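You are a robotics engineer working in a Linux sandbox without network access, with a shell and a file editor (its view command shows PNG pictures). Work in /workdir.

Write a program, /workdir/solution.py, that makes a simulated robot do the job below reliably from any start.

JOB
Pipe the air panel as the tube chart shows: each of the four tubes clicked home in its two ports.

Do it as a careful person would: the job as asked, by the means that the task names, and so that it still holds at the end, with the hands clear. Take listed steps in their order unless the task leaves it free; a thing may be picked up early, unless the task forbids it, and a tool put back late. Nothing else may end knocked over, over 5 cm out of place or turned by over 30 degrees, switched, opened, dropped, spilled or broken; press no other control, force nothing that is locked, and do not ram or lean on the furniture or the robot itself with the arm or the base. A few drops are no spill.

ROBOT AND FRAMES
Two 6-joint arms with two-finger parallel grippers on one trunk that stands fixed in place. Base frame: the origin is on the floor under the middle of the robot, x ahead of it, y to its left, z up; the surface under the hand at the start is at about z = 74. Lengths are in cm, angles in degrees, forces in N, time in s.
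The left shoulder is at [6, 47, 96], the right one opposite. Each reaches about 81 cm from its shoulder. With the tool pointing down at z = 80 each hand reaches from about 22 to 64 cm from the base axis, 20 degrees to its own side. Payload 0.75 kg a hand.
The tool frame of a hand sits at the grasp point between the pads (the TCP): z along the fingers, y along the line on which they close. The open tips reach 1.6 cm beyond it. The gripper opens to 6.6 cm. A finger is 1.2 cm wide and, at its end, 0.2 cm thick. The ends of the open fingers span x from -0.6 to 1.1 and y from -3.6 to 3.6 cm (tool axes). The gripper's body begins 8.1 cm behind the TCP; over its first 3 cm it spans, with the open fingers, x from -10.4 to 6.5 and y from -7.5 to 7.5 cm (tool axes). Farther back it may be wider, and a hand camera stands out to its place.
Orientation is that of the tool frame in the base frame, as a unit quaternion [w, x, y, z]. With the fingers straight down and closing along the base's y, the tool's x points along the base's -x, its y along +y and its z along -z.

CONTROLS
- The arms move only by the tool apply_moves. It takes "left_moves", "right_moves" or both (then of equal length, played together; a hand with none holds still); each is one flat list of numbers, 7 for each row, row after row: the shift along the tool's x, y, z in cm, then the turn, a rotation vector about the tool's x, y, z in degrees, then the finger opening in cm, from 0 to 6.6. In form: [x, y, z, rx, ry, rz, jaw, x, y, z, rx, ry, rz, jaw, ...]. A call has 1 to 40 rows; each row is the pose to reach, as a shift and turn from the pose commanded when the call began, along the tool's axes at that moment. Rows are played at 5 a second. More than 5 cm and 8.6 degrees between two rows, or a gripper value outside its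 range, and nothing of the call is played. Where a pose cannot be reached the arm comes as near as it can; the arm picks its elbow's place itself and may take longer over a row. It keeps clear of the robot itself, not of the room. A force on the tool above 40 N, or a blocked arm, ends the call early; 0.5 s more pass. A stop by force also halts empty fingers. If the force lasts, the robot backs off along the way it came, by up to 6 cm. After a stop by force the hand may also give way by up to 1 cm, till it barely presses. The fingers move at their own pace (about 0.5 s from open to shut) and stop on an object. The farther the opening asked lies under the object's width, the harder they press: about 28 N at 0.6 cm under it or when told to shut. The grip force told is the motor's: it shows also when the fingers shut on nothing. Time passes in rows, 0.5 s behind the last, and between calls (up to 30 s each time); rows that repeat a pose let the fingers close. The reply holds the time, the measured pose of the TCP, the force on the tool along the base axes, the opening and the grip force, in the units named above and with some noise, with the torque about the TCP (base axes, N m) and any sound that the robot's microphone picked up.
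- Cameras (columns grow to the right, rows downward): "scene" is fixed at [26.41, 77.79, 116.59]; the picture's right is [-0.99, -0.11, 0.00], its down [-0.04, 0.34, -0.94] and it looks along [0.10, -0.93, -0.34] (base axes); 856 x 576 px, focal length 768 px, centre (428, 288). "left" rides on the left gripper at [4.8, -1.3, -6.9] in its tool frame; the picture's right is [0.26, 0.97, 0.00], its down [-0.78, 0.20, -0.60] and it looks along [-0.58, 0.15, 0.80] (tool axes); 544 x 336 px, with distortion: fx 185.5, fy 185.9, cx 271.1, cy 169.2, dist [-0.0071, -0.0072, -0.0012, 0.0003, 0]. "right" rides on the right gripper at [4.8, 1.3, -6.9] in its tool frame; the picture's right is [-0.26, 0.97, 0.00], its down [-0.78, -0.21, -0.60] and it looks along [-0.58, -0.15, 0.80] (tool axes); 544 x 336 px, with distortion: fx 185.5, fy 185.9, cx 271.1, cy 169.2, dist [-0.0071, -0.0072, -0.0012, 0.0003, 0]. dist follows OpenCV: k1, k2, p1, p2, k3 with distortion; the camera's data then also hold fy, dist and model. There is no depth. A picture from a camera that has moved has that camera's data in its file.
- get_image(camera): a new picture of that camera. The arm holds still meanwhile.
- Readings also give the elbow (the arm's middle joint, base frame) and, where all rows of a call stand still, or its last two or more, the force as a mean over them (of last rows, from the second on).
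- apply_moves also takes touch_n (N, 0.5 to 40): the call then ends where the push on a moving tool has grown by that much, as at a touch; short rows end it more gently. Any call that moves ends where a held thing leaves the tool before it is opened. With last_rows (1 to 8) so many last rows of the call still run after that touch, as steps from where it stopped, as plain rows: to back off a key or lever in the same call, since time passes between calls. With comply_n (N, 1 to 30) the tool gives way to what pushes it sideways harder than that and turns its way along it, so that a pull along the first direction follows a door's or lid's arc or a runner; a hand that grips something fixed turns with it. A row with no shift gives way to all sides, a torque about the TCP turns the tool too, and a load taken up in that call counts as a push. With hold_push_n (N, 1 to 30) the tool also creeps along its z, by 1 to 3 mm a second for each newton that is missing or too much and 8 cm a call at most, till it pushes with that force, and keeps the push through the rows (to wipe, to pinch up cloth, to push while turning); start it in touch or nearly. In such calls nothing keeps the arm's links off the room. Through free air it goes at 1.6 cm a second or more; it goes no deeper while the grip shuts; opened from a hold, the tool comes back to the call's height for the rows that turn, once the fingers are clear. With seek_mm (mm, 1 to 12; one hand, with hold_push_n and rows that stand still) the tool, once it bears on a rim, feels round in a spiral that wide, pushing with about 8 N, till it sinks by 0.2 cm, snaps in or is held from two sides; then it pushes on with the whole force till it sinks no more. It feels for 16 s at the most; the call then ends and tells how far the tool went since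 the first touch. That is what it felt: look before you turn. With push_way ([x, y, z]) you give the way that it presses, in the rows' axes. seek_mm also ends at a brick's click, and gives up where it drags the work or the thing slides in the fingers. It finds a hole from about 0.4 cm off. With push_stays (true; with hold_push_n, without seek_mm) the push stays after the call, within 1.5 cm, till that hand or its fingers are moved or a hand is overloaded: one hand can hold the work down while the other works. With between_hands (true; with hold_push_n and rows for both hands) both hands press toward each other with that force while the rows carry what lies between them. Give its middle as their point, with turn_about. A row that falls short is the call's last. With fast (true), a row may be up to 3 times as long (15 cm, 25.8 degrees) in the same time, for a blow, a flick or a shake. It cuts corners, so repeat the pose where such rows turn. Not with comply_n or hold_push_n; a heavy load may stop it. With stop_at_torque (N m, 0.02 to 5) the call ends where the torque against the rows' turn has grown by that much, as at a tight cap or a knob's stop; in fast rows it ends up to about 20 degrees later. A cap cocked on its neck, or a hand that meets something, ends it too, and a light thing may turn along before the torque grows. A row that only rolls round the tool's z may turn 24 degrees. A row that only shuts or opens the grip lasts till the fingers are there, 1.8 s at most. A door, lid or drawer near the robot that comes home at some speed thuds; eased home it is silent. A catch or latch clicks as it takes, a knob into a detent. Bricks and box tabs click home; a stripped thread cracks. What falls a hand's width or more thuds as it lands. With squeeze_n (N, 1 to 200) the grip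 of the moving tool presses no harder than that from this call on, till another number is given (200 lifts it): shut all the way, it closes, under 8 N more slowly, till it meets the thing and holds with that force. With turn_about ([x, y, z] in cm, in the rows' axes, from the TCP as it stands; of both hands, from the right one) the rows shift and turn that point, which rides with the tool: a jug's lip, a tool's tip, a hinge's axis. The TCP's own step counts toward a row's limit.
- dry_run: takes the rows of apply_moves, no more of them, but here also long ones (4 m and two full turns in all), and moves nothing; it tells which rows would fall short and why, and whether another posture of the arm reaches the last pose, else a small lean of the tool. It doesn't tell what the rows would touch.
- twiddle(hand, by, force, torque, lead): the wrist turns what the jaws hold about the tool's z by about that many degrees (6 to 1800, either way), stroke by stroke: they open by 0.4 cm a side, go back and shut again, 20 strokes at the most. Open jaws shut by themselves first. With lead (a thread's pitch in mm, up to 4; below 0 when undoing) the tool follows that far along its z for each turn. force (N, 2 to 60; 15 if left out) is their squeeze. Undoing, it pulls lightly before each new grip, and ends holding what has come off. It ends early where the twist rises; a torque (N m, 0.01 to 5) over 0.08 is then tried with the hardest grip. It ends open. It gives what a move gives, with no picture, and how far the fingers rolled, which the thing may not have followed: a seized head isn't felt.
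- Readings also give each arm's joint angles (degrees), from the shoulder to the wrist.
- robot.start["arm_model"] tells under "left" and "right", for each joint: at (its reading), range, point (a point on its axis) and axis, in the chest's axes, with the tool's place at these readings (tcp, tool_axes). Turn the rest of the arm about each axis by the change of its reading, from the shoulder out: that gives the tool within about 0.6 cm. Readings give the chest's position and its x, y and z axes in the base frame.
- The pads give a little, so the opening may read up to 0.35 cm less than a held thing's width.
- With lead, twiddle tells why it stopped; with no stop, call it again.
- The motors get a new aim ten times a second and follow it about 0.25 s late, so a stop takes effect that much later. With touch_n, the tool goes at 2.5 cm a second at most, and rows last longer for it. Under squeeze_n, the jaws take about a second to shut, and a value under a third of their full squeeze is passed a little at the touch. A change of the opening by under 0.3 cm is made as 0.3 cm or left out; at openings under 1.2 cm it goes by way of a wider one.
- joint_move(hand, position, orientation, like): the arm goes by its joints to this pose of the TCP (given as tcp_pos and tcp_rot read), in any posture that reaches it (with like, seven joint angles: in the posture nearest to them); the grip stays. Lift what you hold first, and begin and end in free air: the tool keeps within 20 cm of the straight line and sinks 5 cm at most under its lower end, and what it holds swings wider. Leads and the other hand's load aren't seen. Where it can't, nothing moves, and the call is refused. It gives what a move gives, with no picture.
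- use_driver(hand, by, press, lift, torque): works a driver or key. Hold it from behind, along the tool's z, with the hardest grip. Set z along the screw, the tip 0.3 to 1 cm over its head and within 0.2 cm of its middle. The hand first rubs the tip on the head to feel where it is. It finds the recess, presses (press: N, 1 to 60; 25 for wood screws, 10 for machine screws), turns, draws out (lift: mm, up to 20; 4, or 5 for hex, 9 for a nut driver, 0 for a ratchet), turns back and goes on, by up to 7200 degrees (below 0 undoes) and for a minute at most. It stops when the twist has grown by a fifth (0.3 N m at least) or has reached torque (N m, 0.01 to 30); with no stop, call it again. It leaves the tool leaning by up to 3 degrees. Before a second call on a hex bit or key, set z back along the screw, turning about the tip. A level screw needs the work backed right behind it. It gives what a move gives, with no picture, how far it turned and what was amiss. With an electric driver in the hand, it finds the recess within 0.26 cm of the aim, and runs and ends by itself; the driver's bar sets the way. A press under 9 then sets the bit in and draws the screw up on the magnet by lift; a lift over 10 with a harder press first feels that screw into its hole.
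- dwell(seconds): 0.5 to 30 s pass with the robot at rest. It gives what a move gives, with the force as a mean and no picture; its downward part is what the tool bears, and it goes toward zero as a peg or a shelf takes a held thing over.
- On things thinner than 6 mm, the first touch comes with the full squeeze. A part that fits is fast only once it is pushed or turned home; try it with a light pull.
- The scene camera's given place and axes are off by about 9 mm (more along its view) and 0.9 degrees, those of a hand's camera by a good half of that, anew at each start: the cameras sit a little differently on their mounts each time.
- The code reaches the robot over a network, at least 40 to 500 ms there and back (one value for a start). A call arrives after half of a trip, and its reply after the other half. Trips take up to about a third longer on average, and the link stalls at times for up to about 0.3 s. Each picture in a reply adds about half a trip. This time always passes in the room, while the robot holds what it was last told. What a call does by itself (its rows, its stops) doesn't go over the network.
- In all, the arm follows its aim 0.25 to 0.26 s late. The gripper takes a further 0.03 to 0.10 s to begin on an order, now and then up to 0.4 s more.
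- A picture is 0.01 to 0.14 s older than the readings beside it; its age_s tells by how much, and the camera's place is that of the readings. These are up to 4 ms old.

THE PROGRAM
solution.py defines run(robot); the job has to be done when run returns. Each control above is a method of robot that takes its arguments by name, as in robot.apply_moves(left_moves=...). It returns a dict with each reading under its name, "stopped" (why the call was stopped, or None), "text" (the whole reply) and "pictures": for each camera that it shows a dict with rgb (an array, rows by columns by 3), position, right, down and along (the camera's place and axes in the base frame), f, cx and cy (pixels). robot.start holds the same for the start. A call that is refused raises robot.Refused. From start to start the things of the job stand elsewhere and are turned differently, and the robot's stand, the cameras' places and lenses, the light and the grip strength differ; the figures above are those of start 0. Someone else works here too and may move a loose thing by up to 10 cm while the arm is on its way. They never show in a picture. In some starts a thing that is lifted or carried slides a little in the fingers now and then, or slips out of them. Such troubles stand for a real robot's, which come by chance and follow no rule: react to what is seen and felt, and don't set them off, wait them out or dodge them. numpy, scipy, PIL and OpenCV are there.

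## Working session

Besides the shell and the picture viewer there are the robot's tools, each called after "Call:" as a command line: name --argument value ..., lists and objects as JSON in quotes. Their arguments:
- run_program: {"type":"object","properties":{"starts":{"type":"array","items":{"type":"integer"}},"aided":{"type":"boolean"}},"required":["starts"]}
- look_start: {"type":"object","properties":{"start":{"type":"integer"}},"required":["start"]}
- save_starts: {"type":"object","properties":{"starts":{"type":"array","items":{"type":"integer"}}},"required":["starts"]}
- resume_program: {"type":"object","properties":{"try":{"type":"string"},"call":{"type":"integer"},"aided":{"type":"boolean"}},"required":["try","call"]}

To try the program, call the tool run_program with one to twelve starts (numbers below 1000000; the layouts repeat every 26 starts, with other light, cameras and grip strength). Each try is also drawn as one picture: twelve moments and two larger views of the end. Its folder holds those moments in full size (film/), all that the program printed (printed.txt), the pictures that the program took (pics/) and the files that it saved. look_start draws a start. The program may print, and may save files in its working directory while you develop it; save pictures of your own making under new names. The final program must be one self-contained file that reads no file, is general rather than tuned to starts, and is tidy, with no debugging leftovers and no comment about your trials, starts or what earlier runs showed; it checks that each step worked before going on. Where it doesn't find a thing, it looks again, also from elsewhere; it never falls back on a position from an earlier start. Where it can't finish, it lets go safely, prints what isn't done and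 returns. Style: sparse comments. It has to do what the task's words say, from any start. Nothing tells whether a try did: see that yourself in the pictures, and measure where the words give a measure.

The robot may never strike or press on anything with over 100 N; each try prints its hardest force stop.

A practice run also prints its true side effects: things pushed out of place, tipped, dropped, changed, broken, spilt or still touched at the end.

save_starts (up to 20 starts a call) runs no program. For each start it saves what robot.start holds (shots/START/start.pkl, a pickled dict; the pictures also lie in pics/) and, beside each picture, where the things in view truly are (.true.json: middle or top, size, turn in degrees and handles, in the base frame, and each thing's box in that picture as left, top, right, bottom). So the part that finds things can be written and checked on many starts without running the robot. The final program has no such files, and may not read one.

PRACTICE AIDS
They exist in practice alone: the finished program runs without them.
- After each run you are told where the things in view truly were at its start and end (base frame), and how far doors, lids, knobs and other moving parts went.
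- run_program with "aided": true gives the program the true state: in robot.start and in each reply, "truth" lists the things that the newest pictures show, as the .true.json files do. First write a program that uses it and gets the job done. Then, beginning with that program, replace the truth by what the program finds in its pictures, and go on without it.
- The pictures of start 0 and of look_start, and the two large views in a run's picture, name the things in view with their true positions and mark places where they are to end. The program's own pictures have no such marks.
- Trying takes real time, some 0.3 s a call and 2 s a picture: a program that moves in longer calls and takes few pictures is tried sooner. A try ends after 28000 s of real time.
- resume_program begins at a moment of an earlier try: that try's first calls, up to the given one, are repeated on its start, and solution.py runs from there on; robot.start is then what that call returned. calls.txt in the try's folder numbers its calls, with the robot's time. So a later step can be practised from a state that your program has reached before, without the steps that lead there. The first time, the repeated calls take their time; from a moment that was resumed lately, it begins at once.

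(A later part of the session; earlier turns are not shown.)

```bash
cd /workdir && cat src/c_panel.py src/d_plug.py
```

```text
def rectangle(x0, x1, y0, y1, z):
    return np.array([[x0, y0, z], [x1, y0, z], [x1, y1, z], [x0, y1, z]], float)


class Panel:
    """The panel's place, and the fit of pictures to it."""

    def __init__(self, origin, yaw):
        self.origin, self.R = np.r_[origin[:2], 0.0], rot(UP * np.radians(yaw))
        self.filled = {}

    def world(self, local):
        return np.asarray(local, float) @ self.R.T + self.origin

    def local(self, X):
        return (X - self.origin) @ self.R

    def port(self, name, z=MOUTH):
        return self.world([*PORTS[name], z])

    def label(self, name):
        x, y = PORTS[name]
        half = LABEL_HALF[len(name) > 1]
        return self.world(rectangle(x + LABEL_X[0], x + LABEL_X[1], y - half, y + half, BLOCK_TOP))

    def in_sight(self, view, X):
        """Whether neither a block nor another port's fitting stands between the camera and these points."""
        eye, P = self.local(view.p), self.local(X)
        d = eye - P
        free = view.shows(X)
        with np.errstate(divide='ignore', invalid='ignore'):
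            for x0, x1, y0, y1 in BLOCKS:
                a, b = ([x0, y0, TABLE] - P) / d, ([x1, y1, BLOCK_TOP - 0.03] - P) / d
                enter, leave = np.minimum(a, b).max(1), np.maximum(a, b).min(1)
                free &= ~((enter < leave) & (leave > 0.01) & (enter < 1))
        for name, xy in PORTS.items():
            off = xy - P[:, :2]
            t = np.sum(off * d[:, :2], 1) / np.sum(d[:, :2] ** 2, 1)
            near = np.linalg.norm(off - t[:, None] * d[:, :2], axis=1) < 0.85
            z = P[:, 2] + t * d[:, 2]
            top = MOUTH + (3.0 if name in self.filled else 0.3)
            free &= ~(near & (t > 0) & (t < 1) & (z < top) & (z > BLOCK_TOP - 0.2) & (np.linalg.norm(off, axis=1) > 0.9))
        return free

    def marks(self, view):
        """Outlines that the picture should show: (points, normals, kind)."""
        out = []
        for name in PORTS:
            if view.depth(self.port(name)) < 3:
                continue
            X, n = view.outline(cylinder(self.port(name, COLLAR_FOOT), self.port(name), COLLAR_R))
            keep = X[:, 2] < (COLLAR_FOOT + 0.01 if name in self.filled else np.inf)
            out.append((X[keep], n[keep], 'blue'))
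            if view.depth(self.label(name)).min() > 2 and view.p[2] > BLOCK_TOP + 1:
                out.append((*view.outline(self.label(name), 3.0), 'bright'))
        corners = self.world(rectangle(*PLATE, PLATE_TOP))
        for a, b in zip(corners, np.roll(corners, -1, 0)):
            X = np.linspace(a, b, int(np.linalg.norm(b - a)) + 2)[1:-1]
            n = unit(view.project(X + 0.05 * unit(b - a)) - view.project(X))[:, ::-1] * [1, -1]
            n *= np.sign(np.sum(n * (view.project(X + 0.01 * (X - corners.mean(0))) - view.project(X)), 1))[:, None]
            out.append((X, n, 'plate'))
        seen = [(X, n, kind, self.in_sight(view, X)) for X, n, kind in out if len(X)]
        return [(X[s], n[s], kind) for X, n, kind, s in seen if s.any()]

    def search(self, view, cov, rng):
        """The camera error, drawn from its spread, at which the fittings' colours fall on their places."""
        points, kinds = [], []
        for name in PORTS:
            towards = unit((view.p - self.port(name)) * [1, 1, 0])
            side = np.cross(UP, towards)
            for d in (towards, unit(towards + 1.2 * side), unit(towards - 1.2 * side)):
                points += [self.port(name, MOUTH - 0.1) + 0.95 * COLLAR_R * d, self.port(name, NUT_TOP - 0.2) + 0.9 * NUT_R * d,
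                           self.port(name, (NUT_TOP + COLLAR_FOOT) / 2) + BARREL_R * d]
                kinds += [0, 1, 2]
        points, kinds = np.array(points), np.array(kinds)
        usable = view.depth(points) > 3
        points, kinds = points[usable], kinds[usable]
        if not len(points):
            return np.zeros(6)
        free = 1 - view.hidden
        blue = view.share('blue')
        brass = np.clip((view.rgb[..., 0] - view.rgb[..., 2]) / (view.rgb[..., 0] + 15) * 5 - 1.2, 0, 1) * (1 - view.share('red'))
        dark = np.clip((95 - view.light) / 35, 0, 1) * free * (1 - blue)
        best, spread, prior = np.zeros(6), cov, np.linalg.inv(cov)
        for blur, count in ((2.0, 5000), (1.5, 1500), (1.0, 800), (0.7, 500)):
            e = np.vstack([best, rng.multivariate_normal(best, spread, count)])
            px = view.pixel(np.einsum('nki,nij->nkj', points - view.p - e[:, None, :3], rot(e[:, 3:]) @ view.R))
            b, y, d = (sample(cv2.GaussianBlur(m, (0, 0), blur), px[:, kinds == k]) for k, m in enumerate((blue, brass, dark)))
            n = min(b.shape[1], y.shape[1], d.shape[1])
            b, y, d = b[:, :n], y[:, :n], d[:, :n]
            score = (np.sqrt(b * y) + 0.5 * np.sqrt(b * d) + 0.15 * (b + y)).sum(1) - 0.08 * np.sum(e @ prior * e, 1)
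            order = np.argsort(-score)
            best = e[order[0]]
            off = e[order[:25]] - best
            spread = off.T @ off / 25 + 0.002 * cov
        return best

    def register(self, view, cov, rng):
        """The camera's error, its information matrix and the number of edge points that bear it out."""
        prior = np.linalg.inv(cov)
        e = self.search(view, cov, rng)
        info, good = np.zeros((6, 6)), 0
        for reach in (5, 4, 3, 2, 2, 2):
            now = view.moved(e)
            rows, offsets, weights = [], [], []
            for X, n, kind in self.marks(now):
                px = now.project(X)
                image = view.tint['blue'] if kind == 'blue' else view.light
                offset, before, behind = find_edges(image, px, n, reach)
                at = px + offset[:, None] * n
                if kind == 'blue':
                    ok = (sample(view.share('blue'), at - n) > 0.4) & (behind < 0.6 * before)
                else:
                    ok = (before > 110) & (behind < 0.85 * before) & (behind > 55)
                    ok &= np.max([sample(view.share(c), at + 2 * n) for c in CHART], 0) < 0.3
                g = now.slopes(X, n)
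                rows.append(np.hstack([-g, np.cross(g, X - now.p)])[ok])
                offsets.append(offset[ok])
                weights.append(np.full(ok.sum(), {'blue': 1.0, 'bright': 0.5, 'plate': 0.3}[kind]))
            if sum(map(len, offsets)) < 12:
                return np.zeros(6), np.zeros((6, 6)), 0
            A, d, w0 = np.vstack(rows), np.concatenate(offsets), np.concatenate(weights)
            step = np.zeros(6)
            for _ in range(5):
                w = w0 / (1 + ((d - A @ step) / (0.3 * reach)) ** 2) ** 2
                info = A.T @ (A * w[:, None])
                step = np.linalg.solve(info + prior, A.T @ (w * d) - prior @ e)
            e, good = e + step, int(np.sum(np.abs(d - A @ step) < 0.7))
        return e, info, good


def find_panel(view, rng):
    """The panel, by the pattern of its blue collars, and the error of the camera that shows it."""
    count, _, stats, centres = cv2.connectedComponentsWithStats((view.share('blue') > 0.4).astype(np.uint8))
    spots = view.on_level(centres[1:], MOUTH - 0.1)
    size = stats[1:, 2:4].max(1) * view.depth(spots) / view.f[0]
    spots = spots[(size > 0.6) & (size < 2.6), :2]
    if len(spots) < 5:
        return None, None
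    best = (0, None)
    for yaw in range(-30, 31, 2):
        for scale in (0.96, 1.0, 1.04):
            ports = scale * np.array(list(PORTS.values())) @ rot(UP * np.radians(yaw))[:2, :2].T
            origins = (spots[:, None] - ports).reshape(-1, 2)
            miss = np.linalg.norm((origins[:, None] + ports)[:, :, None] - spots, axis=-1).min(2)
            score = np.exp(-miss ** 2).sum(1)
            if score.max() > best[0]:
                best = (score.max(), origins[score.argmax()], yaw)
    if best[0] < 3.8:
        return None, None
    origin, yaw = np.r_[best[1], 0], best[2]
    for _ in range(2):
        e, _, good = Panel(origin, yaw).register(view, np.linalg.inv(firmness(1.0, 0.9)), rng)
        origin, yaw = view.p + rot(-e[5] * UP) @ (origin - view.p - e[:3]), yaw - np.degrees(e[5])
    panel = Panel(origin, yaw)
    e, _, good = panel.register(view, np.linalg.inv(firmness([0.2, 0.2, 1.0], [0.9, 0.9, 0.2])), rng)
    return (panel, e) if good >= 100 else (None, None)


class Plug:
    """The middle of a plug's body and the way its stem points."""

    def __init__(self, colour, c, a):
        self.colour, self.c, self.a = colour, np.array(c, float), unit(a)
        self.cover, self.agreed = 0.0, []

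    def at(self, along):
        return self.c + along * self.a

    def body(self):
        return np.vstack([cylinder(self.at(-BODY_HALF + 0.2), self.at(BODY_HALF), BODY_R),
                          cylinder(self.at(-BODY_HALF), self.at(0), BODY_R - 0.2)[:24]])

    def edge_rows(self, view, reach):
        X, n = view.outline(self.body(), 1.5)
        px = view.project(X)
        offset, before, behind = find_edges(view.tint[self.colour], px, n, reach)
        at = px + offset[:, None] * n
        seen = view.shows(X) & (sample(view.hidden, at + 1.5 * n) < 0.5)
        ok = seen & (sample(view.share(self.colour), at - 2 * n) > 0.4) & (behind < 0.55 * before)
        ok &= np.max([sample(view.share(c), at + 2 * n) for c in CHART if c != self.colour], 0) < 0.5
        # A bright background bleeds over the colour's edge; the edge of the light's power stays in place.
        glare = (sample(view.light, at + 3 * n) + 10) / (sample(view.light, at - 2 * n) + 10)
        offset = offset - np.clip(2 * glare - 2.6, 0, 1) * find_edges(view.power, at, -n, 1.5)[0]
        g = view.slopes(X, n)
        return np.hstack([g, np.cross(X - self.c, g)])[ok], offset[ok], len(X), int(seen.sum())

    def fitted(self, views, prior, reaches=(6, 4, 3, 2, 2, 2), trust=(1.5, 1.5, 1.5)):
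        """This plug moved onto its outline in the pictures; prior is the information that holds it where it is."""
        now, e = copy.copy(self), np.zeros(6)
        prior = prior + 1e-3 * np.eye(6)
        prior[3:, 3:] += 1e3 * np.outer(self.a, self.a)
        for reach in reaches:
            parts = [now.edge_rows(view, reach) for view in views]
            if sum(len(p[1]) for p in parts) < 8:
                now.cover, now.agreed = 0.0, [0] * len(views)
                return now
            A, d = np.vstack([p[0] for p in parts]), np.concatenate([p[1] for p in parts])
            step = np.zeros(6)
            for _ in range(5):
                w = np.repeat(trust[:len(parts)], [len(p[1]) for p in parts]) / (1 + ((d - A @ step) / (0.35 * reach)) ** 2) ** 2
                info = A.T @ (A * w[:, None]) + prior
                step = np.linalg.solve(info, A.T @ (w * d) - prior @ e)
            e = e + step
            now.c, now.a = self.c + e[:3], rot(e[3:]) @ self.a
        now.agreed = [int(np.sum(np.abs(p[1] - p[0] @ step) < 0.8)) for p in parts]
        now.cover = sum(now.agreed) / max(sum(0.3 * p[2] + 0.7 * p[3] for p in parts if p[3]), 1)
        return now


def firmness(shift, turn):
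    """An information matrix from spreads in cm and degrees."""
    return np.diag(np.r_[np.broadcast_to(shift, 3), np.radians(np.broadcast_to(turn, 3))] ** -2.0)
```

```bash
cd /workdir && cat src/e_arm.py src/f_room.py
```

```text
def finger(opening, side):
    """Corners of a finger's outer part, in the tool frame."""
    y = opening / 2
    return np.array([[x, side * (y + d), 1.64] for x in (-0.16, 0.82) for d in (0, 0.18)]
                    + [[x, side * (y + d), -3.0] for x in (-1.81, 1.76) for d in (0.45, 2.18)])


def finger_root(opening, side):
    y = opening / 2
    return np.array([[x, side * (y + d), z] for x, z, ds in ((-1.8, -3, (0.45, 2.2)), (1.8, -3, (0.45, 2.2)), (-3.1, -6.5, (0.6, 3.3)),
                                                             (2.5, -4.4, (0.55, 2.9)), (2.9, -5.4, (0.6, 3.2)), (2.4, -6.5, (0.6, 3.3))) for d in ds])


class Arm:
    """One arm: its kinematics, its moves, and where its tool truly is (p, R)."""
    JOINTS = [0, 1, 3, 4, 5, 6]
    STIFFNESS = np.array([150.0, 250, 235, 55, 80, 15])

    def __init__(self, robot, side):
        self.robot, self.side = robot, side
        start = robot.start
        model = start['arm_model'][side]
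        self.sign = 1 if side == 'right' else -1
        points = np.array(model['point']) @ np.array(start['chest axes']) + start['chest position']
        self.shoulder = points[1]
        self.upper = np.linalg.norm(points[3] - points[1])
        self.fore = np.linalg.norm(points[5] - points[3])
        self.hand = np.linalg.norm(np.subtract(model['tcp'], model['point'][5]))
        arm = points[3] - points[1]
        self.kink = np.degrees(np.arctan2(arm @ heading(self.sign * model['at'][0]), arm[2])) - model['at'][1]
        self.limits = np.array(model['range'])[self.JOINTS]
        self.error = np.zeros(9)
        self.spread = np.diag(np.r_[np.radians([0.6, 0.8, 1.2, 2.5, 2.5, 3.0]), 0.6, 0.6, 0.6] ** 2)
        # Middle and half width of the band, in degrees, within which friction holds each of the three big joints.
        self.band = np.array([[0, 0.35], [-0.5, 0.8], [0.2, 0.45]])
        self.band_spread = np.tile(np.diag([0.35, 0.12]) ** 2, (3, 1, 1))
        self.load, self.snapped = np.zeros(6), False
        self.q = np.array(start[side + '_joint angles'])[self.JOINTS]
        self.read(start)
        self.aim, self.jaw = (self.read_p, self.read_R), self.opening
        view = View(start['pictures'][side])
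        self.told_mount = self.mount = (self.read_R.T @ (view.p - self.read_p), self.read_R.T @ view.R)

    def forward(self, q):
        """Tool place, tool axes, and the joints' points and axes."""
        s = self.sign
        a = np.radians(q * [s, 1, 1, s, 1, s])
        Y = np.eye(3)[1]
        R1 = rot(UP * a[0])
        elbow = self.shoulder + R1 @ rot(Y * (a[1] + np.radians(self.kink))) @ UP * self.upper
        R3 = R1 @ rot(Y * (a[1] + a[2]))
        wrist = elbow + R3[:, 2] * self.fore
        R4 = R3 @ rot(UP * a[3])
        R = R4 @ rot(Y * a[4]) @ rot(UP * a[5])
        points = np.array([self.shoulder, self.shoulder, elbow, wrist, wrist, wrist])
        axes = np.array([s * UP, R1[:, 1], R1[:, 1], s * R3[:, 2], R4[:, 1], s * R[:, 2]])
        return wrist + self.hand * R[:, 2], R, points, axes

    def inverse(self, p, R):
        """Joint angles with the wrist bent as at the start, or None out of reach."""
        d = p - self.hand * R[:, 2] - self.shoulder
        span, u, f = np.linalg.norm(d), self.upper, self.fore
        if not 15 < span < u + f:
            return None
        turn = np.arctan2(d[1], d[0])
        slope = np.arctan2(np.hypot(d[0], d[1]), d[2])
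        upper = slope - np.arccos((u * u + span * span - f * f) / (2 * u * span))
        fore = slope + np.arccos((f * f + span * span - u * u) / (2 * f * span))
        W = (rot(UP * turn) @ rot([0, fore, 0])).T @ R
        wrist = [np.arctan2(W[1, 2], W[0, 2]), np.arccos(np.clip(W[2, 2], -1, 1)), np.arctan2(W[2, 1], -W[2, 0])]
        q2 = np.degrees(upper) - self.kink
        s = self.sign
        return np.array([s * np.degrees(turn), q2, np.degrees(fore) - q2, *np.degrees(wrist) * [s, 1, s]])

    def slack(self, q):
        """Degrees to the nearest joint limit or to a straight elbow or wrist."""
        if q is None:
            return -90.0
        return min(np.min(q - self.limits[:, 0]), np.min(self.limits[:, 1] - q), (q[2] - self.kink - 10) / 2, q[4] - 10)

    def lever(self, q, point):
        """Shift and turn of a point on the tool for each part of the arm's error."""
        _, _, points, axes = self.forward(q)
        return np.block([[np.cross(axes, point - points).T, np.eye(3)], [axes.T, np.zeros((3, 3))]])

    def read(self, reply):
        q = np.array(reply[self.side + '_joint angles'])[self.JOINTS]
        travel = np.abs(q - self.q)
        travel = np.minimum(travel + 0.3 * travel.max(), 50)
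        self.spread += np.diag(np.r_[np.radians([0.04, 0.05, 0.06, 0.2, 0.2, 0.2]) ** 2 * (travel + 0.3), [2e-4 * travel.max()] * 3])
        self.band_spread[:, 0, 0] += 0.002 * (travel.max() + 1)
        self.snapped |= 'snap' in reply['text']
        self.q = q
        self.read_p = np.array(reply[self.side + '_tcp_pos'], float)
        self.read_R = Rotation.from_quat(np.roll(reply[self.side + '_tcp_rot'], -1)).as_matrix()
        self.opening = reply[self.side + '_opening']
        self.force = np.array(reply[self.side + '_ft_force'])
        self.settle()

    def settle(self):
        e = self.lever(self.q, self.read_p) @ self.error
        self.p, self.R = self.read_p + e[:3], rot(e[3:]) @ self.read_R

    def as_read(self, p, R):
        """The reading at which the tool truly has this pose."""
        q = self.inverse(p, R)
        e = self.lever(self.q if q is None else q, p) @ self.error
        return p - e[:3], rot(-e[3:]) @ R

    def reach(self, p, R):
        return self.inverse(*self.as_read(p, R))

    def at(self, point):
        return self.p + self.R @ point

    def play(self, poses):
        """Commands these poses, given as readings, row by row."""
        self.load = np.zeros(6)
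        for first in range(0, len(poses), 40):
            p0, R0 = self.aim
            chunk = poses[first:first + 40]
            rows = [np.r_[R0.T @ (p - p0), np.degrees(rotvec(R0.T @ R)), self.jaw] for p, R in chunk]
            reply = self.robot.apply_moves(**{self.side + '_moves': np.concatenate(rows).tolist()})
            self.read(reply)
            if extra(reply): note('   ', extra(reply))  # DEV
            if reply['stopped'] or 'out of reach' in reply['text']:
                self.aim = (self.read_p, self.read_R)
                raise Trouble(reply['stopped'] or 'out of reach')
            self.aim = chunk[-1]

    def drive(self, turn, load):
        """Turns the joints by these angles, making up for their friction, and then commands the load beyond."""
        q, now = self.inverse(self.read_p, self.read_R), self.inverse(*self.aim)
        if q is None or now is None:
            raise Trouble('out of reach')
        side = np.clip((turn + load)[:3] / 0.06, -1, 1)
        edge = np.r_[q[:3] + self.band[:, 0] + side * self.band[:, 1], (now - self.load)[3:]]
        if self.slack(edge + turn + load) < -4:
            raise Trouble('out of reach')
        n = 5 + int(max(np.abs(turn).max() / 2, np.abs(edge - now).max()))
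        steps = 1 - np.linspace(1, 0, n + 1)[1:, None] ** 2
        path = [now + t * (edge + self.load * load.any() - now) for t in (0.6, 0.9)]
        path += list(path[-1] + steps * (edge + turn + load - path[-1]))
        self.play([self.forward(joints)[:2] for joints in path + path[-1:]])
        self.load = load
        reached = self.inverse(self.read_p, self.read_R)
        for j in np.flatnonzero((np.abs(side) == 1) & (reached is not None and not load.any())):
            h, spread = np.array([1, side[j]]), self.band_spread[j]
            gain = spread @ h / (h @ spread @ h + 0.1 ** 2)
            self.band[j] += gain * np.clip(path[-1][j] - reached[j] - h @ self.band[j], -0.8, 0.8)
            self.band_spread[j] = spread - np.outer(gain, h @ spread)

    def steer(self, p, R):
        """A short move to a true pose."""
        q, goal = self.inverse(self.read_p, self.read_R), self.reach(p, R)
        if q is None or self.slack(goal) < -3:
            raise Trouble('out of reach')
        self.drive(goal - q, np.zeros(6))

    def creep(self, point, goal, press=0.0):
        """Takes a point of the tool to a goal close by with the big joints alone; it presses down there with this force."""
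        lever = self.lever(self.q, self.at(point))[:3, :6]
        turn = np.r_[np.linalg.solve(lever[:, :3], goal - self.at(point)), 0, 0, 0]
        self.drive(np.degrees(turn), np.degrees(lever[2] * -0.01 * press / self.STIFFNESS))

    def grip(self, jaw, rows=2):
        self.jaw, load = jaw, self.load
        self.play([self.aim] * rows)
        self.load = load

    def picture(self):
        """A view from the hand's camera, placed by the best knowledge of the arm."""
        return self.place(View(self.robot.get_image(camera=self.side)['pictures'][self.side]))

    def place(self, view):
        view.p, view.R = self.p + self.R @ self.mount[0], self.R @ self.mount[1]
        view.hidden = self.finger_mask(self.in_tool(view), (-1, 1))
        return view

    def finger_mask(self, local, sides):
        mask = np.zeros(local.light.shape, np.uint8)
        for side in sides:
            for corners in (finger(self.opening, side), finger_root(self.opening, side)):
                cv2.fillConvexPoly(mask, cv2.convexHull(np.round(local.project(corners) * 4).astype(np.int32)), 1, shift=2)
        return mask.astype(np.float32)

    def in_tool(self, view):
        local = copy.copy(view)
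        local.p, local.R = self.R.T @ (view.p - self.p), self.R.T @ view.R
        return local

    def on_held(self, view):
        """A view in the tool frame, with what may hide a held plug masked."""
        local = self.in_tool(view)
        local.hidden = self.finger_mask(local, (np.sign(local.p[1]),) if abs(local.p[1]) > 0.7 else ())
        return local

    def calibrate(self, shots):
        """Finds the camera's true place on the hand from the fingers' outlines; shots are (view, opening)."""
        e, prior = np.zeros(6), firmness(0.4, 0.35)
        for reach in (22, 14, 8, 4, 3, 3):
            rows, offsets = [], []
            for view, opening in shots:
                local = copy.copy(view)
                local.p, local.R = self.told_mount
                local = local.moved(e)
                for side in (-1, 1):
                    X, n = local.outline(finger(opening, side), 3.0)
                    offset, before, behind = find_edges(255 - view.light, local.project(X), n, reach)
                    ok = (X[:, 2] > -2.4) & (before > 160) & (255 - behind > 1.4 * (255 - before) + 10)
                    g = local.slopes(X, n)
                    rows.append(np.hstack([-g, np.cross(g, X - local.p)])[ok])
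                    offsets.append(offset[ok])
            A, d, step = np.vstack(rows), np.concatenate(offsets), np.zeros(6)
            for _ in range(5):
                w = 0.5 / (1 + ((d - A @ step) / (0.3 * reach)) ** 2) ** 2
                step = np.linalg.solve(A.T @ (A * w[:, None]) + prior, A.T @ (w * d) - prior @ e)
            e = e + step
        self.mount = (self.told_mount[0] + e[:3], rot(e[3:]) @ self.told_mount[1])
        return int(np.sum(np.abs(d - A @ step) < 0.7))

    def register(self, view, panel, rng):
        """Corrects the arm's error by the panel in the picture. Tells how many edge points agreed."""
        H = self.lever(self.q, view.p)
        cov = H @ self.spread @ H.T + np.linalg.inv(firmness(0.03, 0.1))
        e, info, good = panel.register(view, 1.5 * cov, rng)
        if good >= 30:
            weight = np.linalg.inv(1.5 * cov)
            gain = 1.5 * self.spread @ H.T @ weight
            left = np.linalg.inv(info + weight)
            self.error = self.error + gain @ e
            self.spread = self.spread + gain @ (left / 1.5 - cov) @ gain.T
            self.settle()
            self.place(view)
        return good


def prism(outline, half_width, step=1.5):
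    """Points all over a body with this x-z outline."""
    corners = np.array(outline, float)
    ring = np.vstack([np.linspace(a, b, int(np.linalg.norm(b - a) / step) + 1, endpoint=False)
                      for a, b in zip(corners, np.roll(corners, -1, 0))])
    return np.array([[x, y, z] for y in np.linspace(-half_width, half_width, int(2 * half_width / step) + 2) for x, z in ring])


HAND_BODY = np.vstack([prism([(-10.6, -9.5), (-11.8, -11.7), (-8.0, -13.7), (-3.5, -13.5), (-3.5, -11.5), (-6.8, -11.3)], 2.1),
                       prism([(-2.6, -8.1), (1.2, -8.1), (2.4, -9.8), (-3.3, -9.8)], 6.5),
                       prism([(-3.3, -11), (2, -11), (2.3, -23), (-2.6, -23)], 2.8, 2.5)])
HAND_CAMERA = prism([(5.3, -6.9), (6.4, -8.3), (5.1, -9.3), (3.9, -7.9)], 0.9, 1.0)


def hand_points(arm, opening):
    """Points on the hand in the tool frame, and the margin that each should keep."""
    fingers = []
    for side in (-1, 1):
        corners = finger(opening, side)
        fingers += [corners[:4] + t * (corners[4:] - corners[:4]) for t in (0, 0.15, 0.3, 0.5, 0.75)] + [finger_root(opening, side)]
    points = np.vstack([*fingers, HAND_BODY, HAND_CAMERA + [0, 1.5 * arm.sign, 0]])
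    return points, np.minimum(0.08 * np.linalg.norm(points[:, [0, 2]] - [-0.16, 1.64], axis=1), 1.5)


def box_distance(P, x0, x1, y0, y1, top):
    d = np.stack([np.maximum(x0 - P[..., 0], P[..., 0] - x1), np.maximum(y0 - P[..., 1], P[..., 1] - y1), P[..., 2] - top], -1)
    return np.linalg.norm(np.maximum(d, 0), axis=-1) + np.minimum(d.max(-1), 0)


def clearance(panel, X, spare=None):
    """Distance from points to the bench and all that stands on it, but for the port that is spared."""
    P = panel.local(X)
    boxes = [(*PLATE, PLATE_TOP + 0.3), (-0.9 - 0.7, 0.3, -12.0, -9.0, 77.0), (6.9, 8.9, -22.0, -17.0, 77.0),
             (-25, 30, -90, -39, 76.5), (-1, 7, -48, -40.5, 84), (-22, 9, 34, 62, 78)] + [(*b, BLOCK_TOP) for b in BLOCKS]
    d = [P[..., 2] - TABLE, np.maximum((13.5 + 0.5 * (P[..., 2] - TABLE) - P[..., 0]) * 0.89, np.abs(P[..., 1] + 14) - 42)]
    d += [box_distance(P, *box) for box in boxes]
    for name, (x, y) in PORTS.items():
        if name != spare:
            d.append(box_distance(P, x - 0.7, x + 0.7, y - 0.7, y + 0.7, MOUTH + 3.0 * (name in panel.filled)))
    return np.min(d, 0)


def grip_point(slant, bite):
    """Where the middle of a plug's body lies in the tool frame, its stem slanted from the fingers' line."""
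    s, c = np.sin(np.radians(slant)), np.cos(np.radians(slant))
    return (0.82 * s + 1.64 * c - 0.7) * np.array([s, 0, c]) + (0.16 * c + 1.64 * s - bite) * np.array([-c, 0, s])


def grip_pose(plug, slant, way, bite):
    """The tool's pose on a plug; way is the side to which the fingers pass it."""
    s, c = np.sin(np.radians(slant)), np.cos(np.radians(slant))
    d = unit(way - (way @ plug.a) * plug.a)
    x, z = s * plug.a - c * d, c * plug.a + s * d
    R = np.column_stack([x, np.cross(z, x), z])
    return plug.c - R @ grip_point(slant, bite), R


def upright_pose(held, azimuth, tip):
    """The tool's pose that puts a held plug's tip there, stem down."""
    y = unit(np.eye(3)[1] - held.a[1] * held.a)
    side = np.cross(UP, heading(azimuth))
    R = np.column_stack([np.cross(side, -UP), side, -UP]) @ np.array([np.cross(y, held.a), y, held.a])
    return tip - R @ held.at(TIP), R


def line(start, end, step=3.0):
    turn = rotvec(end[1] @ start[1].T)
    n = int(np.ceil(max(np.linalg.norm(end[0] - start[0]) / step, np.degrees(np.linalg.norm(turn)) / 6) - 0.01))
    return [(start[0] + (end[0] - start[0]) * t, rot(turn * t) @ start[1]) for t in np.arange(1, n + 1) / max(n, 1)]


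def route(arm, stops):
    """Readings that lead through these true poses on straight lines, while the wrist turns joint by joint."""
    poses, a = [arm.aim], arm.aim[0]
    qa = arm.q if arm.inverse(*arm.aim) is None else arm.inverse(*arm.aim)
    for stop in stops:
        b, R = arm.as_read(*stop)
        qb = arm.inverse(b, R)
        if arm.slack(qb) < 0:
            if stop is stops[-1]:
                raise Trouble('out of reach')
            continue
        n = int(max(np.linalg.norm(b - a) / 3, np.abs(qb - qa).max() / 6)) + 1
        for t in np.arange(1, n + 1) / n:
            swing, turned = arm.forward(qa + t * (qb - qa))[:2]
            straight = a + t * (b - a)
            swing[2] = max(swing[2], straight[2])
            options = [straight + k * (swing - straight) for k in np.linspace(0, 1, 6)]
            poses.append((next((p for p in options if arm.slack(arm.inverse(p, turned)) > 0.5), swing), turned))
        a, qa = b, qb
    return [pose for start, end in zip(poses, poses[1:]) for pose in line(start, end, 3.5)] + poses[-1:]
```

```bash
cd /workdir && cat src/g_find.py src/h_plan.py
```

```text
def thick_spots(view, mask):
    """Pixels at which a colour is too thick to be a tube on the table."""
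    solid = cv2.morphologyEx((mask > 0.5).astype(np.uint8), cv2.MORPH_CLOSE, np.ones((2, 2), np.uint8))
    width = cv2.GaussianBlur(cv2.distanceTransform(solid, cv2.DIST_L2, 5), (0, 0), 1.0)
    px = np.argwhere((width >= ndimage.maximum_filter(width, 5)) & (width > 1.3))[:, ::-1].astype(float)
    radius = BODY_R * view.f[0] / np.maximum(view.depth(view.on_level(px, TABLE + BODY_R)), 3)
    spots = []
    for i in np.argsort(-sample(width, px) / radius):
        if sample(width, px[i]) > 0.5 * radius[i] and all(np.linalg.norm(px[i] - s) > 1.2 * radius[i] for s in spots):
            spots.append(px[i])
    return np.reshape(spots[:40], (-1, 2))


def likeness(view, mask, c, a):
    """Up to 1: how much the picture shows a body at each c, with the tube behind it and no colour ahead."""
    ray = unit(c - view.p)
    side = unit(np.cross(a, ray))
    ahead = np.cross(ray, side)
    slope = np.abs(np.sum(a * ray, 1, keepdims=True))
    half = BODY_HALF * np.sqrt(1 - slope ** 2) + BODY_R * slope

    def seen(*places):
        X = np.array([c + (k * half + gap) * ahead + s * y * side for k, gap, y in places for s in (-1, 1)])
        return sample(mask, view.project(X))

    body = seen((0, 0, 0.52), (0.6, 0, 0.5), (-0.6, 0, 0.48), (0.8, 0, 0.2), (-0.8, 0, 0.2)).mean(0)
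    flank = seen((0, 0, 1.1), (0.6, 0, 1.1), (-0.6, 0, 1.1), (-1, -0.5, 0.75)).mean(0)
    front = seen((1, 0.4, 0.15), (1, 0.4, 0.5), (1, 1.0, 0.15)).mean(0)
    tail = (seen((-1, -0.45, 0.12)).max(0) + seen((-1, -1.1, 0.18)).max(0)) / 2
    return body - 0.8 * flank - 0.7 * front - 0.3 * (1 - tail)


def in_field(panel, X):
    P = panel.local(X)
    return (X[:, 0] > 15) & (np.abs(P[:, 1] - 1) < 42) & (X[:, 2] < 95) & (clearance(panel, X) > 0.1)


def find_plugs(panel, views, colour, rng):
    """The loose plugs of a colour that the pictures show, the clearest first."""
    masks = []
    for view in views:
        mask = view.share(colour).copy()
        for name in PORTS:
            if colour in ('blue', panel.filled.get(name)) and view.depth(panel.port(name)) > 3:
                top = MOUTH + 2.7 * (panel.filled.get(name) == colour)
                view.paint(mask, cylinder(panel.port(name, COLLAR_FOOT - 0.1), panel.port(name, top + 0.1), 0.95), 0)
        masks.append(mask)
    rays = [view.ray(thick_spots(view, mask)) for view, mask in zip(views, masks)]
    places = [view.p + d * (TABLE + BODY_R - view.p[2]) / np.minimum(d[:, 2:], -0.01) for view, d in zip(views, rays)]
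    for i, j in itertools.combinations(range(len(views)), 2):
        a, b, base = rays[i][:, None], rays[j][None], views[j].p - views[i].p
        n = np.cross(a, b)
        s, t = (np.sum(np.cross(base, d) * n, -1, keepdims=True) / np.maximum(np.sum(n * n, -1, keepdims=True), 1e-6) for d in (b, a))
        first, second = views[i].p + s * a, views[j].p + t * b
        meet = (np.linalg.norm(first - second, axis=-1) < 1.0) & (first[..., 2] > TABLE + 1.1) & (np.minimum(s, t)[..., 0] > 6)
        places.append((first + second)[meet] / 2)
    places = np.vstack(places)
    places = places[in_field(panel, places)]

    def score(c, a, sight):
        lowest = np.minimum(c[:, 2] - BODY_HALF * np.abs(a[:, 2]) - BODY_R * np.hypot(a[:, 0], a[:, 1]), c[:, 2] + TIP * a[:, 2] - STEM_R)
        total = -0.8 * np.maximum(TABLE - 0.15 - lowest, 0) - 0.25 * np.maximum(np.abs(a[:, 2]), a[:, 2] * 2) - 0.15 * np.clip(lowest - TABLE, 0, 1)
        for view, mask, shown in zip(views, masks, sight):
            if shown:
                total = total + np.maximum(likeness(view, mask, c, a) - 0.3, -0.12)
        return total

    ways = np.array([heading(h) * np.cos(t) + UP * np.sin(t) for t in np.radians([0, -30, -60, 30]) for h in range(0, 360, 15)])
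    found = []
    for place in places:
        sight = [panel.in_sight(view, place[None] + 0.4 * UP)[0] for view in views]
        c, a = np.tile(place, (len(ways), 1)), ways
        for spread in (1.0, 0.6, 0.3, 0):
            values = score(c, a, sight)
            k = values.argmax()
            if values[k] < -0.1 or not spread:
                break
            c = np.vstack([c[k], c[k] + spread * rng.normal(size=(150, 3)) * [0.4, 0.4, 0.2 if len(views) > 1 else 0.1]])
            a = unit(np.vstack([a[k], a[k] + spread * rng.normal(size=(150, 3)) * 0.25]))
        found.append((c[k:k + 1], a[k:k + 1], sight))
    plugs = []
    while found and len(plugs) < 2:
        values = [score(*f)[0] for f in found]
        c, a, _ = found.pop(int(np.argmax(values)))
        if max(values) < 0.22:
            break
        plugs.append(Plug(colour, c[0], a[0]))
        plugs[-1].cover = max(values)
        for view, mask in zip(views, masks):
            if view.depth(c[0]) > 3:
                view.paint(mask, plugs[-1].body(), 0)
    return plugs


SLANTS, BITE, GAPE = (52, 60, 68, 76), 0.7, 2.6
TAIL = 22.0


def in_grip(colour, slant):
    return Plug(colour, grip_point(slant, BITE), [np.sin(np.radians(slant)), 0, np.cos(np.radians(slant))])


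class Planner:
    """Weighs the ways to take a plug and to stand it in a port; the lower the cost, the safer the way."""

    def __init__(self, panel, arms, eye):
        self.panel, self.arms, self.eye = panel, arms, eye
        self.shapes = {arm: hand_points(arm, GAPE) for arm in arms}
        self.failures = []

    def pose_cost(self, arm, p, R, approach, spare=None):
        slack = min(arm.slack(arm.reach(p + d, R)) for d in (-0.5 * UP, approach))
        if slack < 2.5:
            return np.inf
        points, margin = self.shapes[arm]
        gap = (clearance(self.panel, p + points @ R.T, spare) - margin)[points[:, 2] < 0.5].min()
        return np.inf if gap < -0.3 else 8 / slack + 4 * max(0.3 - gap, 0)

    def pick_cost(self, arm, plug, slant):
        return self.pose_cost(arm, *grip_pose(plug, slant, -UP, BITE), 8 * UP)

    def loops(self):
        """Points on the arches that the finished tubes make."""
        points, t = [np.zeros((1, 3))], np.linspace(0, np.pi, 15)[:, None]
        for ends in CHART.values():
            if all(name in self.panel.filled for name in ends):
                a, b = (self.panel.port(name, MOUTH + 2.6) for name in ends)
                points.append(a + (b - a) * (1 - np.cos(t)) / 2 + 8 * np.sin(t) * UP)
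        return np.vstack(points)

    def place(self, arm, held, port):
        """The cost of the best azimuth at which to stand a held plug in a port, and that azimuth."""
        mouth, loops, best = self.panel.port(port), self.loops(), (np.inf, None)
        for azimuth in range(-110, 111, 5):
            p, R = upright_pose(held, azimuth, mouth - UP)
            cost = self.pose_cost(arm, p, R, 7 * UP - 4 * heading(azimuth), port)
            if cost < best[0]:
                hand = p + 2 * UP + self.shapes[arm][0][::3] @ R.T
                cost += 1.5 * max(3 - np.linalg.norm(hand[:, None] - loops, axis=-1).min(), 0)
                cost += np.clip((angle(heading(azimuth), (self.eye - mouth) * [1, 1, 0]) - 80) / 20, 0, 1.5)
                cost += 0.1 * max(28 - arm.reach(p, R)[4], 0) + (abs(azimuth) / 90) ** 2
                best = min(best, (cost, azimuth), key=lambda way: way[0])
        return best

    def crowding(self, plug, views):
        """How much of other tubes lies on the plug or where the fingers go."""
        side = unit(np.cross(UP, plug.a))
        X = np.array([plug.at(t) + y * side + z * UP for t in (-0.6, 0, 0.6, 1.2) for y, z in
                      ((-1.6, -0.4), (-1.1, -0.4), (0, 0.8), (1.1, -0.4), (1.6, -0.4))])
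        others = [np.max([sample(view.share(c), view.project(X)) for c in CHART if c != plug.colour], 0)[view.shows(X)] for view in views]
        return min((seen.mean() for seen in others if len(seen) > 15), default=0)

    def setbacks(self, arm, plug, slant):
        return sum(1.5 + 1.5 * (a is arm) + 1.0 * (s == slant) for a, p, s in self.failures
                   if p.colour == plug.colour and np.linalg.norm(p.c - plug.c) < 3)

    def tail_cost(self, tail, first, second, places):
        """What the second plug will cost once the tube has been drawn to the first port."""
        port = self.panel.port(first, TABLE + BODY_R)
        way = unit((tail.c - port) * [1, 1, 0])
        c = port + way * min(np.linalg.norm(tail.c - port), TAIL)
        costs = []
        for turn in (-45, 0, 45):
            plug = Plug(tail.colour, c, rot(UP * np.radians(turn)) @ unit(way + 0.5 * tail.a * [1, 1, 0]))
            costs.append(min(8, *(self.pick_cost(arm, plug, slant) + places[arm, slant, second][0] for arm in self.arms for slant in SLANTS)))
        return np.mean(costs)

    def ways(self, colour, plugs, views):
        """(cost, arm, plug, slant, port) for each way to seat one more plug of this colour."""
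        ports = [name for name in CHART[colour] if name not in self.panel.filled]
        places = {(arm, slant, port): self.place(arm, in_grip(colour, slant), port) for arm in self.arms for slant in SLANTS for port in ports}
        found = []
        for plug, port in itertools.product(plugs, ports):
            base = 15 * self.crowding(plug, views) + 2 * max(0.8 - plug.cover, 0)
            for other in ports:
                if other != port:
                    tails = [self.tail_cost(tail, port, other, places) for tail in plugs if tail is not plug]
                    base += 3 * (PORTS[port][0] > 0) + min(tails, default=5)
                    base -= min(8, *(places[arm, slant, other][0] for arm in self.arms for slant in SLANTS))
            for arm, slant in itertools.product(self.arms, SLANTS):
                cost = base + places[arm, slant, port][0] + self.pick_cost(arm, plug, slant) + self.setbacks(arm, plug, slant)
                found.append((cost + (slant - SLANTS[0]) / 30, arm, plug, slant, port))
        return [way for way in found if np.isfinite(way[0])]

    def relay(self, colour, plugs, views):
        """(cost, arm, plug, slant, target): ways to lay a plug where it can be taken for its port."""
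        ports = [name for name in CHART[colour] if name not in self.panel.filled]
        anchors = [name for name in CHART[colour] if name in self.panel.filled]
        centre = self.panel.port((anchors + ports)[0], TABLE + BODY_R)
        places = {arm: min(self.place(arm, in_grip(colour, SLANTS[0]), port)[0] for port in ports) for arm in self.arms}
        targets = []
        for bearing, turn in itertools.product(range(110, 251, 10), (-40, 0, 40)):
            target = Plug(colour, centre + 19 * heading(bearing), heading(bearing + turn))
            if clearance(self.panel, target.c[None] + 3.5 * UP)[0] > 3:
                cost = min(places[arm] + self.pick_cost(arm, target, SLANTS[0]) for arm in self.arms)
                targets.append((cost + abs(turn) / 40 + 15 * self.crowding(target, views), target))
        found = []
        for arm, plug, slant in itertools.product(self.arms, plugs, (52, 65, 78, 90, 105, 120)):
            base = self.pick_cost(arm, plug, slant) + self.setbacks(arm, plug, slant) + 15 * self.crowding(plug, views)
            if np.isfinite(base):
                found += [(base + cost + self.pick_cost(arm, target, slant) + np.linalg.norm(target.c - plug.c) / 30, arm, plug, slant, target)
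                          for cost, target in targets if np.isfinite(cost)]
        return [way for way in found if np.isfinite(way[0])]


def next_spot(misses, azimuth, spread):
    """Where, beside the port's reckoned middle, the hole most likely is after these tries met its rim."""
    u, v = (g.ravel() for g in np.meshgrid(np.linspace(-0.6, 0.6, 25), np.linspace(-0.4, 0.4, 17)))
    spots = np.outer(u, heading(azimuth)) + np.outer(v, heading(azimuth + 90))

    def catch(X):
        return 0.9 * np.exp(-(np.linalg.norm((spots[:, None] - X)[..., :2], axis=-1) / 0.16) ** 3)

    chance = (1 + (u / spread) ** 2 / 4 + (v / 0.08) ** 2 / 4) ** -3 * np.prod(1 - catch(np.reshape(misses, (-1, 3))), 1)
    return spots[np.argmax(chance @ catch(spots))]
```

```bash
cd /workdir && cat src/i_job.py
```

```text
FINGER_HEEL = np.array([0.82, 0, 1.64])
HOME, PLUG_LENGTH = MOUTH + BODY_HALF, TIP + BODY_HALF


class Job:
    def __init__(self, robot):
        self.robot, self.rng = robot, np.random.default_rng(0)
        self.arms = [Arm(robot, side) for side in ('left', 'right')]
        self.panel, self.clicked = None, set()

    def locate(self):
        """Finds the panel, and the errors of all three cameras."""
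        scene = View(self.robot.start['pictures']['scene'])
        views = {arm: View(self.robot.start['pictures'][arm.side]) for arm in self.arms}
        self.panel, self.scene_error = find_panel(scene, self.rng)
        if self.panel is None:
            raise Trouble('the panel was not found')
        shifts = []
        for arm, view in views.items():
            arm.calibrate([(view, arm.opening)])
            probe = copy.copy(arm)
            probe.spread = arm.spread + np.diag([0] * 6 + [2, 2, 0])
            if probe.register(probe.place(view), self.panel, self.rng) >= 30:
                shifts.append((probe.p - arm.p) * [1, 1, 0])
        if shifts:
            self.panel.origin -= np.mean(shifts, 0)
            self.scene_error[:3] -= np.mean(shifts, 0)
        for arm, view in views.items():
            good = arm.register(arm.place(view), self.panel, self.rng)
            note('init', arm.side, good, arm.p - arm.read_p)
        note('panel', self.panel.origin, np.degrees(self.panel.R[1, 0]), self.scene_error)
        scene = scene.moved(self.scene_error)
        self.planner = Planner(self.panel, self.arms, scene.p)
        return [scene, *views.values()]

    def scene(self):
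        return View(self.robot.get_image(camera='scene')['pictures']['scene']).moved(self.scene_error)

    def look(self, arm):
        view = arm.picture()
        p = arm.p  # DEV
        good = arm.register(view, self.panel, self.rng)
        note('  look', arm.side, good, arm.p - p)
        return view

    def travel(self, arm, p, R, height):
        stops = [(arm.p + UP * max(height - arm.p[2], 0), arm.R), (p + UP * max(height - p[2], 0), R), (p, R)]
        arm.play(route(arm, stops))

    def park(self, arm):
        arm.jaw = 6.6
        self.travel(arm, np.array([26, -36 * arm.sign, 112]), tool_axes(20 * arm.sign, 0), 98)

    def survey(self, variant=0):
        """Pictures of the bench from the scene camera and both hands."""
        x, y, z, azimuth, lean = [(30, 16, 102, 0, 0), (34, 24, 100, 35, 0), (30, 17, 100, 0, 20), (26, 22, 98, -20, 0)][variant % 4]
        for arm in sorted(self.arms, key=lambda a: a.p[2]):
            arm.jaw = 6.6
            self.travel(arm, np.array([x, 0.5 * self.panel.origin[1] - y * arm.sign, z]), tool_axes(azimuth * arm.sign, lean), 98)
        return [self.scene()] + [self.look(arm) for arm in self.arms]

    def choose(self, views):
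        """The next thing to do: (arm, plug, slant, and a port or a place on the table)."""
        missing = {c: sum(name not in self.panel.filled for name in ends) for c, ends in CHART.items()}
        ways = []
        for rank, colour in enumerate(sorted((c for c in CHART if missing[c]), key=missing.get)):
            delay = 0 if rank == 0 else rank + (7 if 1 in missing.values() or missing['red'] else 1)
            if ways and min(way[0] for way in ways) < delay + 2:
                break
            plugs = find_plugs(self.panel, views, colour, self.rng)[:missing[colour]]
            note('found', colour, *[(p.c, p.a, round(p.cover, 2)) for p in plugs])
            direct = self.planner.ways(colour, plugs, views)
            ways += [(way[0] + delay, *way[1:]) for way in direct]
            if plugs and min((way[0] for way in direct), default=np.inf) > 9:
                ways += [(way[0] + delay + 5, *way[1:]) for way in self.planner.relay(colour, plugs, views)]
        if ways: note('cost', min(way[0] for way in ways))  # DEV
        return min(ways, key=lambda way: way[0])[1:] if ways else None

    def find_again(self, plug, view, within):
        """The plug as a closer picture shows it."""
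        prior = firmness([1, 1, 0.25], [8, 8, 15])
        guesses = [plug] + [p for p in find_plugs(self.panel, [view], plug.colour, self.rng) if np.linalg.norm(p.c - plug.c) < within]
        fits = [guess.fitted([view], prior, (8, 5, 3, 2, 2)) for guess in guesses]
        fits = [p for p in fits if p.cover > 0.35 and p.a @ plug.a > 0]
        note('  plug', *[(p.c, p.a, round(p.cover, 2)) for p in fits])
        if not fits:
            raise Trouble('the plug is not where it was')
        best = max(fits, key=lambda p: p.cover)
        if abs(best.a[2]) < 0.2 and best.c[2] < TABLE + BODY_R + 0.5:
            best.a = unit(best.a * [1, 1, 0])
        return best

    def pick(self, arm, plug, slant):
        """Takes a plug by its body, lifts it and tells how it lies in the hand."""
        arm.jaw = 4.0
        p, R = grip_pose(plug, slant, -UP, BITE)
        self.travel(arm, p + 5.5 * UP, R, 93)
        for _ in range(5):
            plug = self.find_again(plug, self.look(arm), 3.0)
            p, R = grip_pose(plug, slant, -UP, BITE)
            off = R.T @ (p + 2.2 * UP - arm.p)
            note('  off', off, np.degrees(rotvec(R @ arm.R.T)))
            if np.linalg.norm(off) < 0.8 and np.linalg.norm(rotvec(R @ arm.R.T)) < 0.1:
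                break
            if np.isinf(self.planner.pose_cost(arm, p, R, 2 * UP)):
                raise Trouble('the plug cannot be taken this way')
            arm.jaw = GAPE
            arm.steer(p + 2.2 * UP, R)
        else:
            raise Trouble('the hand did not settle over the plug')
        point = grip_point(slant, BITE)
        if abs(off[1]) > 0.2:
            arm.creep(point, plug.c + 1.9 * UP)
        arm.steer(p + 0.5 * UP, R)
        note('  down', arm.at(point) - plug.c)
        arm.creep(point, plug.c + 0.1 * UP, 2.0)
        note('  down', arm.at(point) - plug.c, arm.force)
        arm.grip(0)
        held = Plug(plug.colour, arm.R.T @ (plug.c - arm.p) * [1, 0, 1], arm.R.T @ plug.a * [1, 0, 1])
        note('  grip', arm.opening, held.c, held.a)
        if not 1.1 < arm.opening < 1.6:
            raise Trouble('the fingers missed the plug')
        arm.steer(arm.p + 3 * UP, arm.R)
        return self.in_hand(arm, held, [self.look(arm)])

    def in_hand(self, arm, held, views):
        """The held plug as the pictures show it."""
        if arm.opening < 1.0:
            raise Trouble('the plug left the fingers')
        views = [arm.on_held(view) for view in views]
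        fit = held.fitted(views[:1], firmness([0.5, 0.05, 0.5], [2, 10, 2]), (9, 6, 4, 3, 2, 2))
        note('  held', fit.c, np.degrees(np.arctan2(fit.a[0], fit.a[2])), fit.cover, arm.opening)
        if fit.cover < 0.25:
            raise Trouble('the plug is not well held')
        fit.spread = 0.2
        if len(views) > 1:
            both = fit.fitted(views, firmness([0.4, 0.05, 0.4], [2, 8, 2]), (4, 3, 2, 2, 2))
            edges = len(both.edge_rows(views[1], 2)[1])
            note('  both', both.c, np.degrees(np.arctan2(both.a[0], both.a[2])), both.cover, edges)
            if edges >= 10 and both.cover > 0.25:
                fit = both
                fit.spread = 0.1
        dev_truth(self, arm, fit)  # DEV
        return fit

    def lay(self, arm, held, target):
        """Lays a held plug on the table."""
        slant = np.degrees(np.arctan2(held.a[0], held.a[2]))
        R = grip_pose(target, slant, -UP, BITE)[1]
        p = target.c - R @ held.c
        self.travel(arm, p + 2.5 * UP, R, 84)
        self.look(arm)
        arm.steer(p + 0.3 * UP, R)
        arm.grip(GAPE)
        arm.steer(arm.p + 4 * UP, arm.R)

    def insert(self, arm, held, port):
        """Feels a held plug's stem into the port, as far as it goes without force."""
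        cost, azimuth = self.planner.place(arm, held, port)
        note('insert', port, azimuth, cost)
        if azimuth is None:
            raise Trouble('the port cannot be reached with this grip')
        mouth, misses = self.panel.port(port), []
        p, R = upright_pose(held, azimuth, mouth + 2.5 * UP)
        gate = p - 7 * heading(azimuth) + 2.5 * UP
        arm.play(route(arm, [(arm.p + UP * max(85 - arm.p[2], 0), arm.R), (gate, R), (p + 1.5 * UP, R), (p, R)]))
        for _ in range(16):
            held = self.in_hand(arm, held, [self.look(arm), self.scene()])
            tip = held.at(TIP)
            note('  tip', arm.at(tip) - mouth, angle(arm.R @ held.a, -UP))
            if arm.at(tip)[2] > MOUTH + 1.6 or angle(arm.R @ held.a, -UP) > 4.5:
                arm.steer(*upright_pose(held, azimuth, mouth + 1.0 * UP))
                continue
            spot = mouth + next_spot(misses, azimuth, held.spread)
            for height in (0.55, 0.35, 0.3, 0.3, 0.3):
                if np.linalg.norm((spot - arm.at(tip))[:2]) < 0.07 and arm.at(tip)[2] < MOUTH + 0.5:
                    break
                arm.creep(tip, spot + height * UP)
                note('    at', arm.at(tip) - spot)
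            arm.creep(tip, spot - 0.15 * UP, 2.0)
            landed = arm.at(tip) - mouth
            note('   peck', spot - mouth, landed, arm.force)
            for depth, force in ((0.5, 3.0), (0.9, 4.0), (1.1, 6.0)):
                if arm.at(tip)[2] < MOUTH - 0.95 or (depth > 0.5 and arm.at(tip)[2] > MOUTH - 0.25):
                    break
                here = arm.at(tip)
                arm.creep(tip, np.r_[(here[:2] + spot[:2]) / 2, max(MOUTH - depth, here[2] - 0.3)], force)
                note('    in', arm.at(tip) - mouth, arm.force)
            if arm.at(tip)[2] < MOUTH - 0.6:
                held = self.in_hand(arm, held, [self.look(arm), self.scene()])
                tip = held.at(TIP)
                note('  tip', arm.at(tip) - mouth, angle(arm.R @ held.a, -UP))
                if arm.at(tip)[2] < MOUTH - 0.55 and np.linalg.norm((arm.at(tip) - mouth)[:2]) < 0.7:
                    return azimuth
            misses.append(landed)
            arm.creep(tip, np.r_[arm.at(tip)[:2], MOUTH + 0.7])
        raise Trouble('the stem did not go in')

    def click(self, arm, port):
        """Shuts the open fingers loosely round the tube and presses on the plug's shoulder till it snaps home."""
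        shoulder = self.panel.port(port, MOUTH + PLUG_LENGTH - 1.0)
        goal = shoulder + 0.08 * unit(arm.R[:, 2] * [1, 1, 0])
        arm.steer(goal + 0.7 * UP - arm.R @ FINGER_HEEL, arm.R)
        self.look(arm)
        for _ in range(4):
            off = goal + 0.55 * UP - arm.at(FINGER_HEEL)
            note('  heel', off)
            if np.linalg.norm(off[:2]) < 0.13 and off[2] < 0.25:
                break
            arm.creep(FINGER_HEEL, goal + 0.55 * UP)
        arm.grip(0.55, 3)
        arm.creep(FINGER_HEEL, goal, 3.0)
        for force in (10, 17, 22, 26, 30):
            if arm.snapped or arm.at(FINGER_HEEL)[2] < shoulder[2] - 1.2:
                break
            arm.creep(FINGER_HEEL, np.r_[goal[:2], arm.at(FINGER_HEEL)[2]], force)
            note('  press', force, arm.at(FINGER_HEEL) - goal, arm.force, arm.opening)
        arm.creep(FINGER_HEEL, arm.at(FINGER_HEEL) + 0.3 * UP)
        arm.grip(GAPE)
        return arm.snapped

    def back_off(self, arm):
        back = -unit(arm.R[:, 2] * [1, 1, 0])
        arm.play(route(arm, [(arm.p + 4 * back + 1.0 * UP, arm.R), (arm.p + 9 * back + 5 * UP, arm.R)]))

    def pipe(self, arm, plug, slant, goal):
        note('==== pipe', arm.side, plug.colour, plug.c, slant, goal if isinstance(goal, str) else (goal.c, goal.a))
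        self.park(self.arms[arm is self.arms[0]])
        held = self.pick(arm, plug, slant)
        if isinstance(goal, Plug):
            return self.lay(arm, held, goal)
        arm.snapped = False
        self.insert(arm, held, goal)
        arm.creep(np.zeros(3), arm.p, 1.0)
        arm.grip(GAPE)
        self.panel.filled[goal] = plug.colour
        if any(self.click(arm, goal) for _ in range(3)):
            self.clicked.add(goal)
        self.back_off(arm)

    def recover(self, arm):
        """Lets go and gets the hand up."""
        try:
            if arm.p[2] > TABLE + 3 and arm.jaw < 1 and arm.opening > 0.4:
                spot = np.array([self.panel.origin[0] - 15, arm.p[1], TABLE + 4])
                self.travel(arm, spot + 6 * UP, arm.R, 87)
            arm.grip(GAPE)
            arm.play(route(arm, [(arm.p + 4 * UP, arm.R)]))
        except Trouble as trouble:
            note('recover', trouble)

    def work(self):
        views, blind = self.locate(), 0
        for _ in range(20):
            way = self.choose(views)
            blind = 0 if way else blind + 1
            if blind > 4:
                break
            try:
                if way:
                    self.pipe(*way)
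            except Trouble as trouble:
                note('!!!! trouble', trouble)
                self.planner.failures.append(way[:3])
                self.recover(way[0])
            views = self.survey(blind)
            if len(self.panel.filled) == len(PORTS):
                break
        print('not clicked:', [name for name in PORTS if name not in self.clicked])
```

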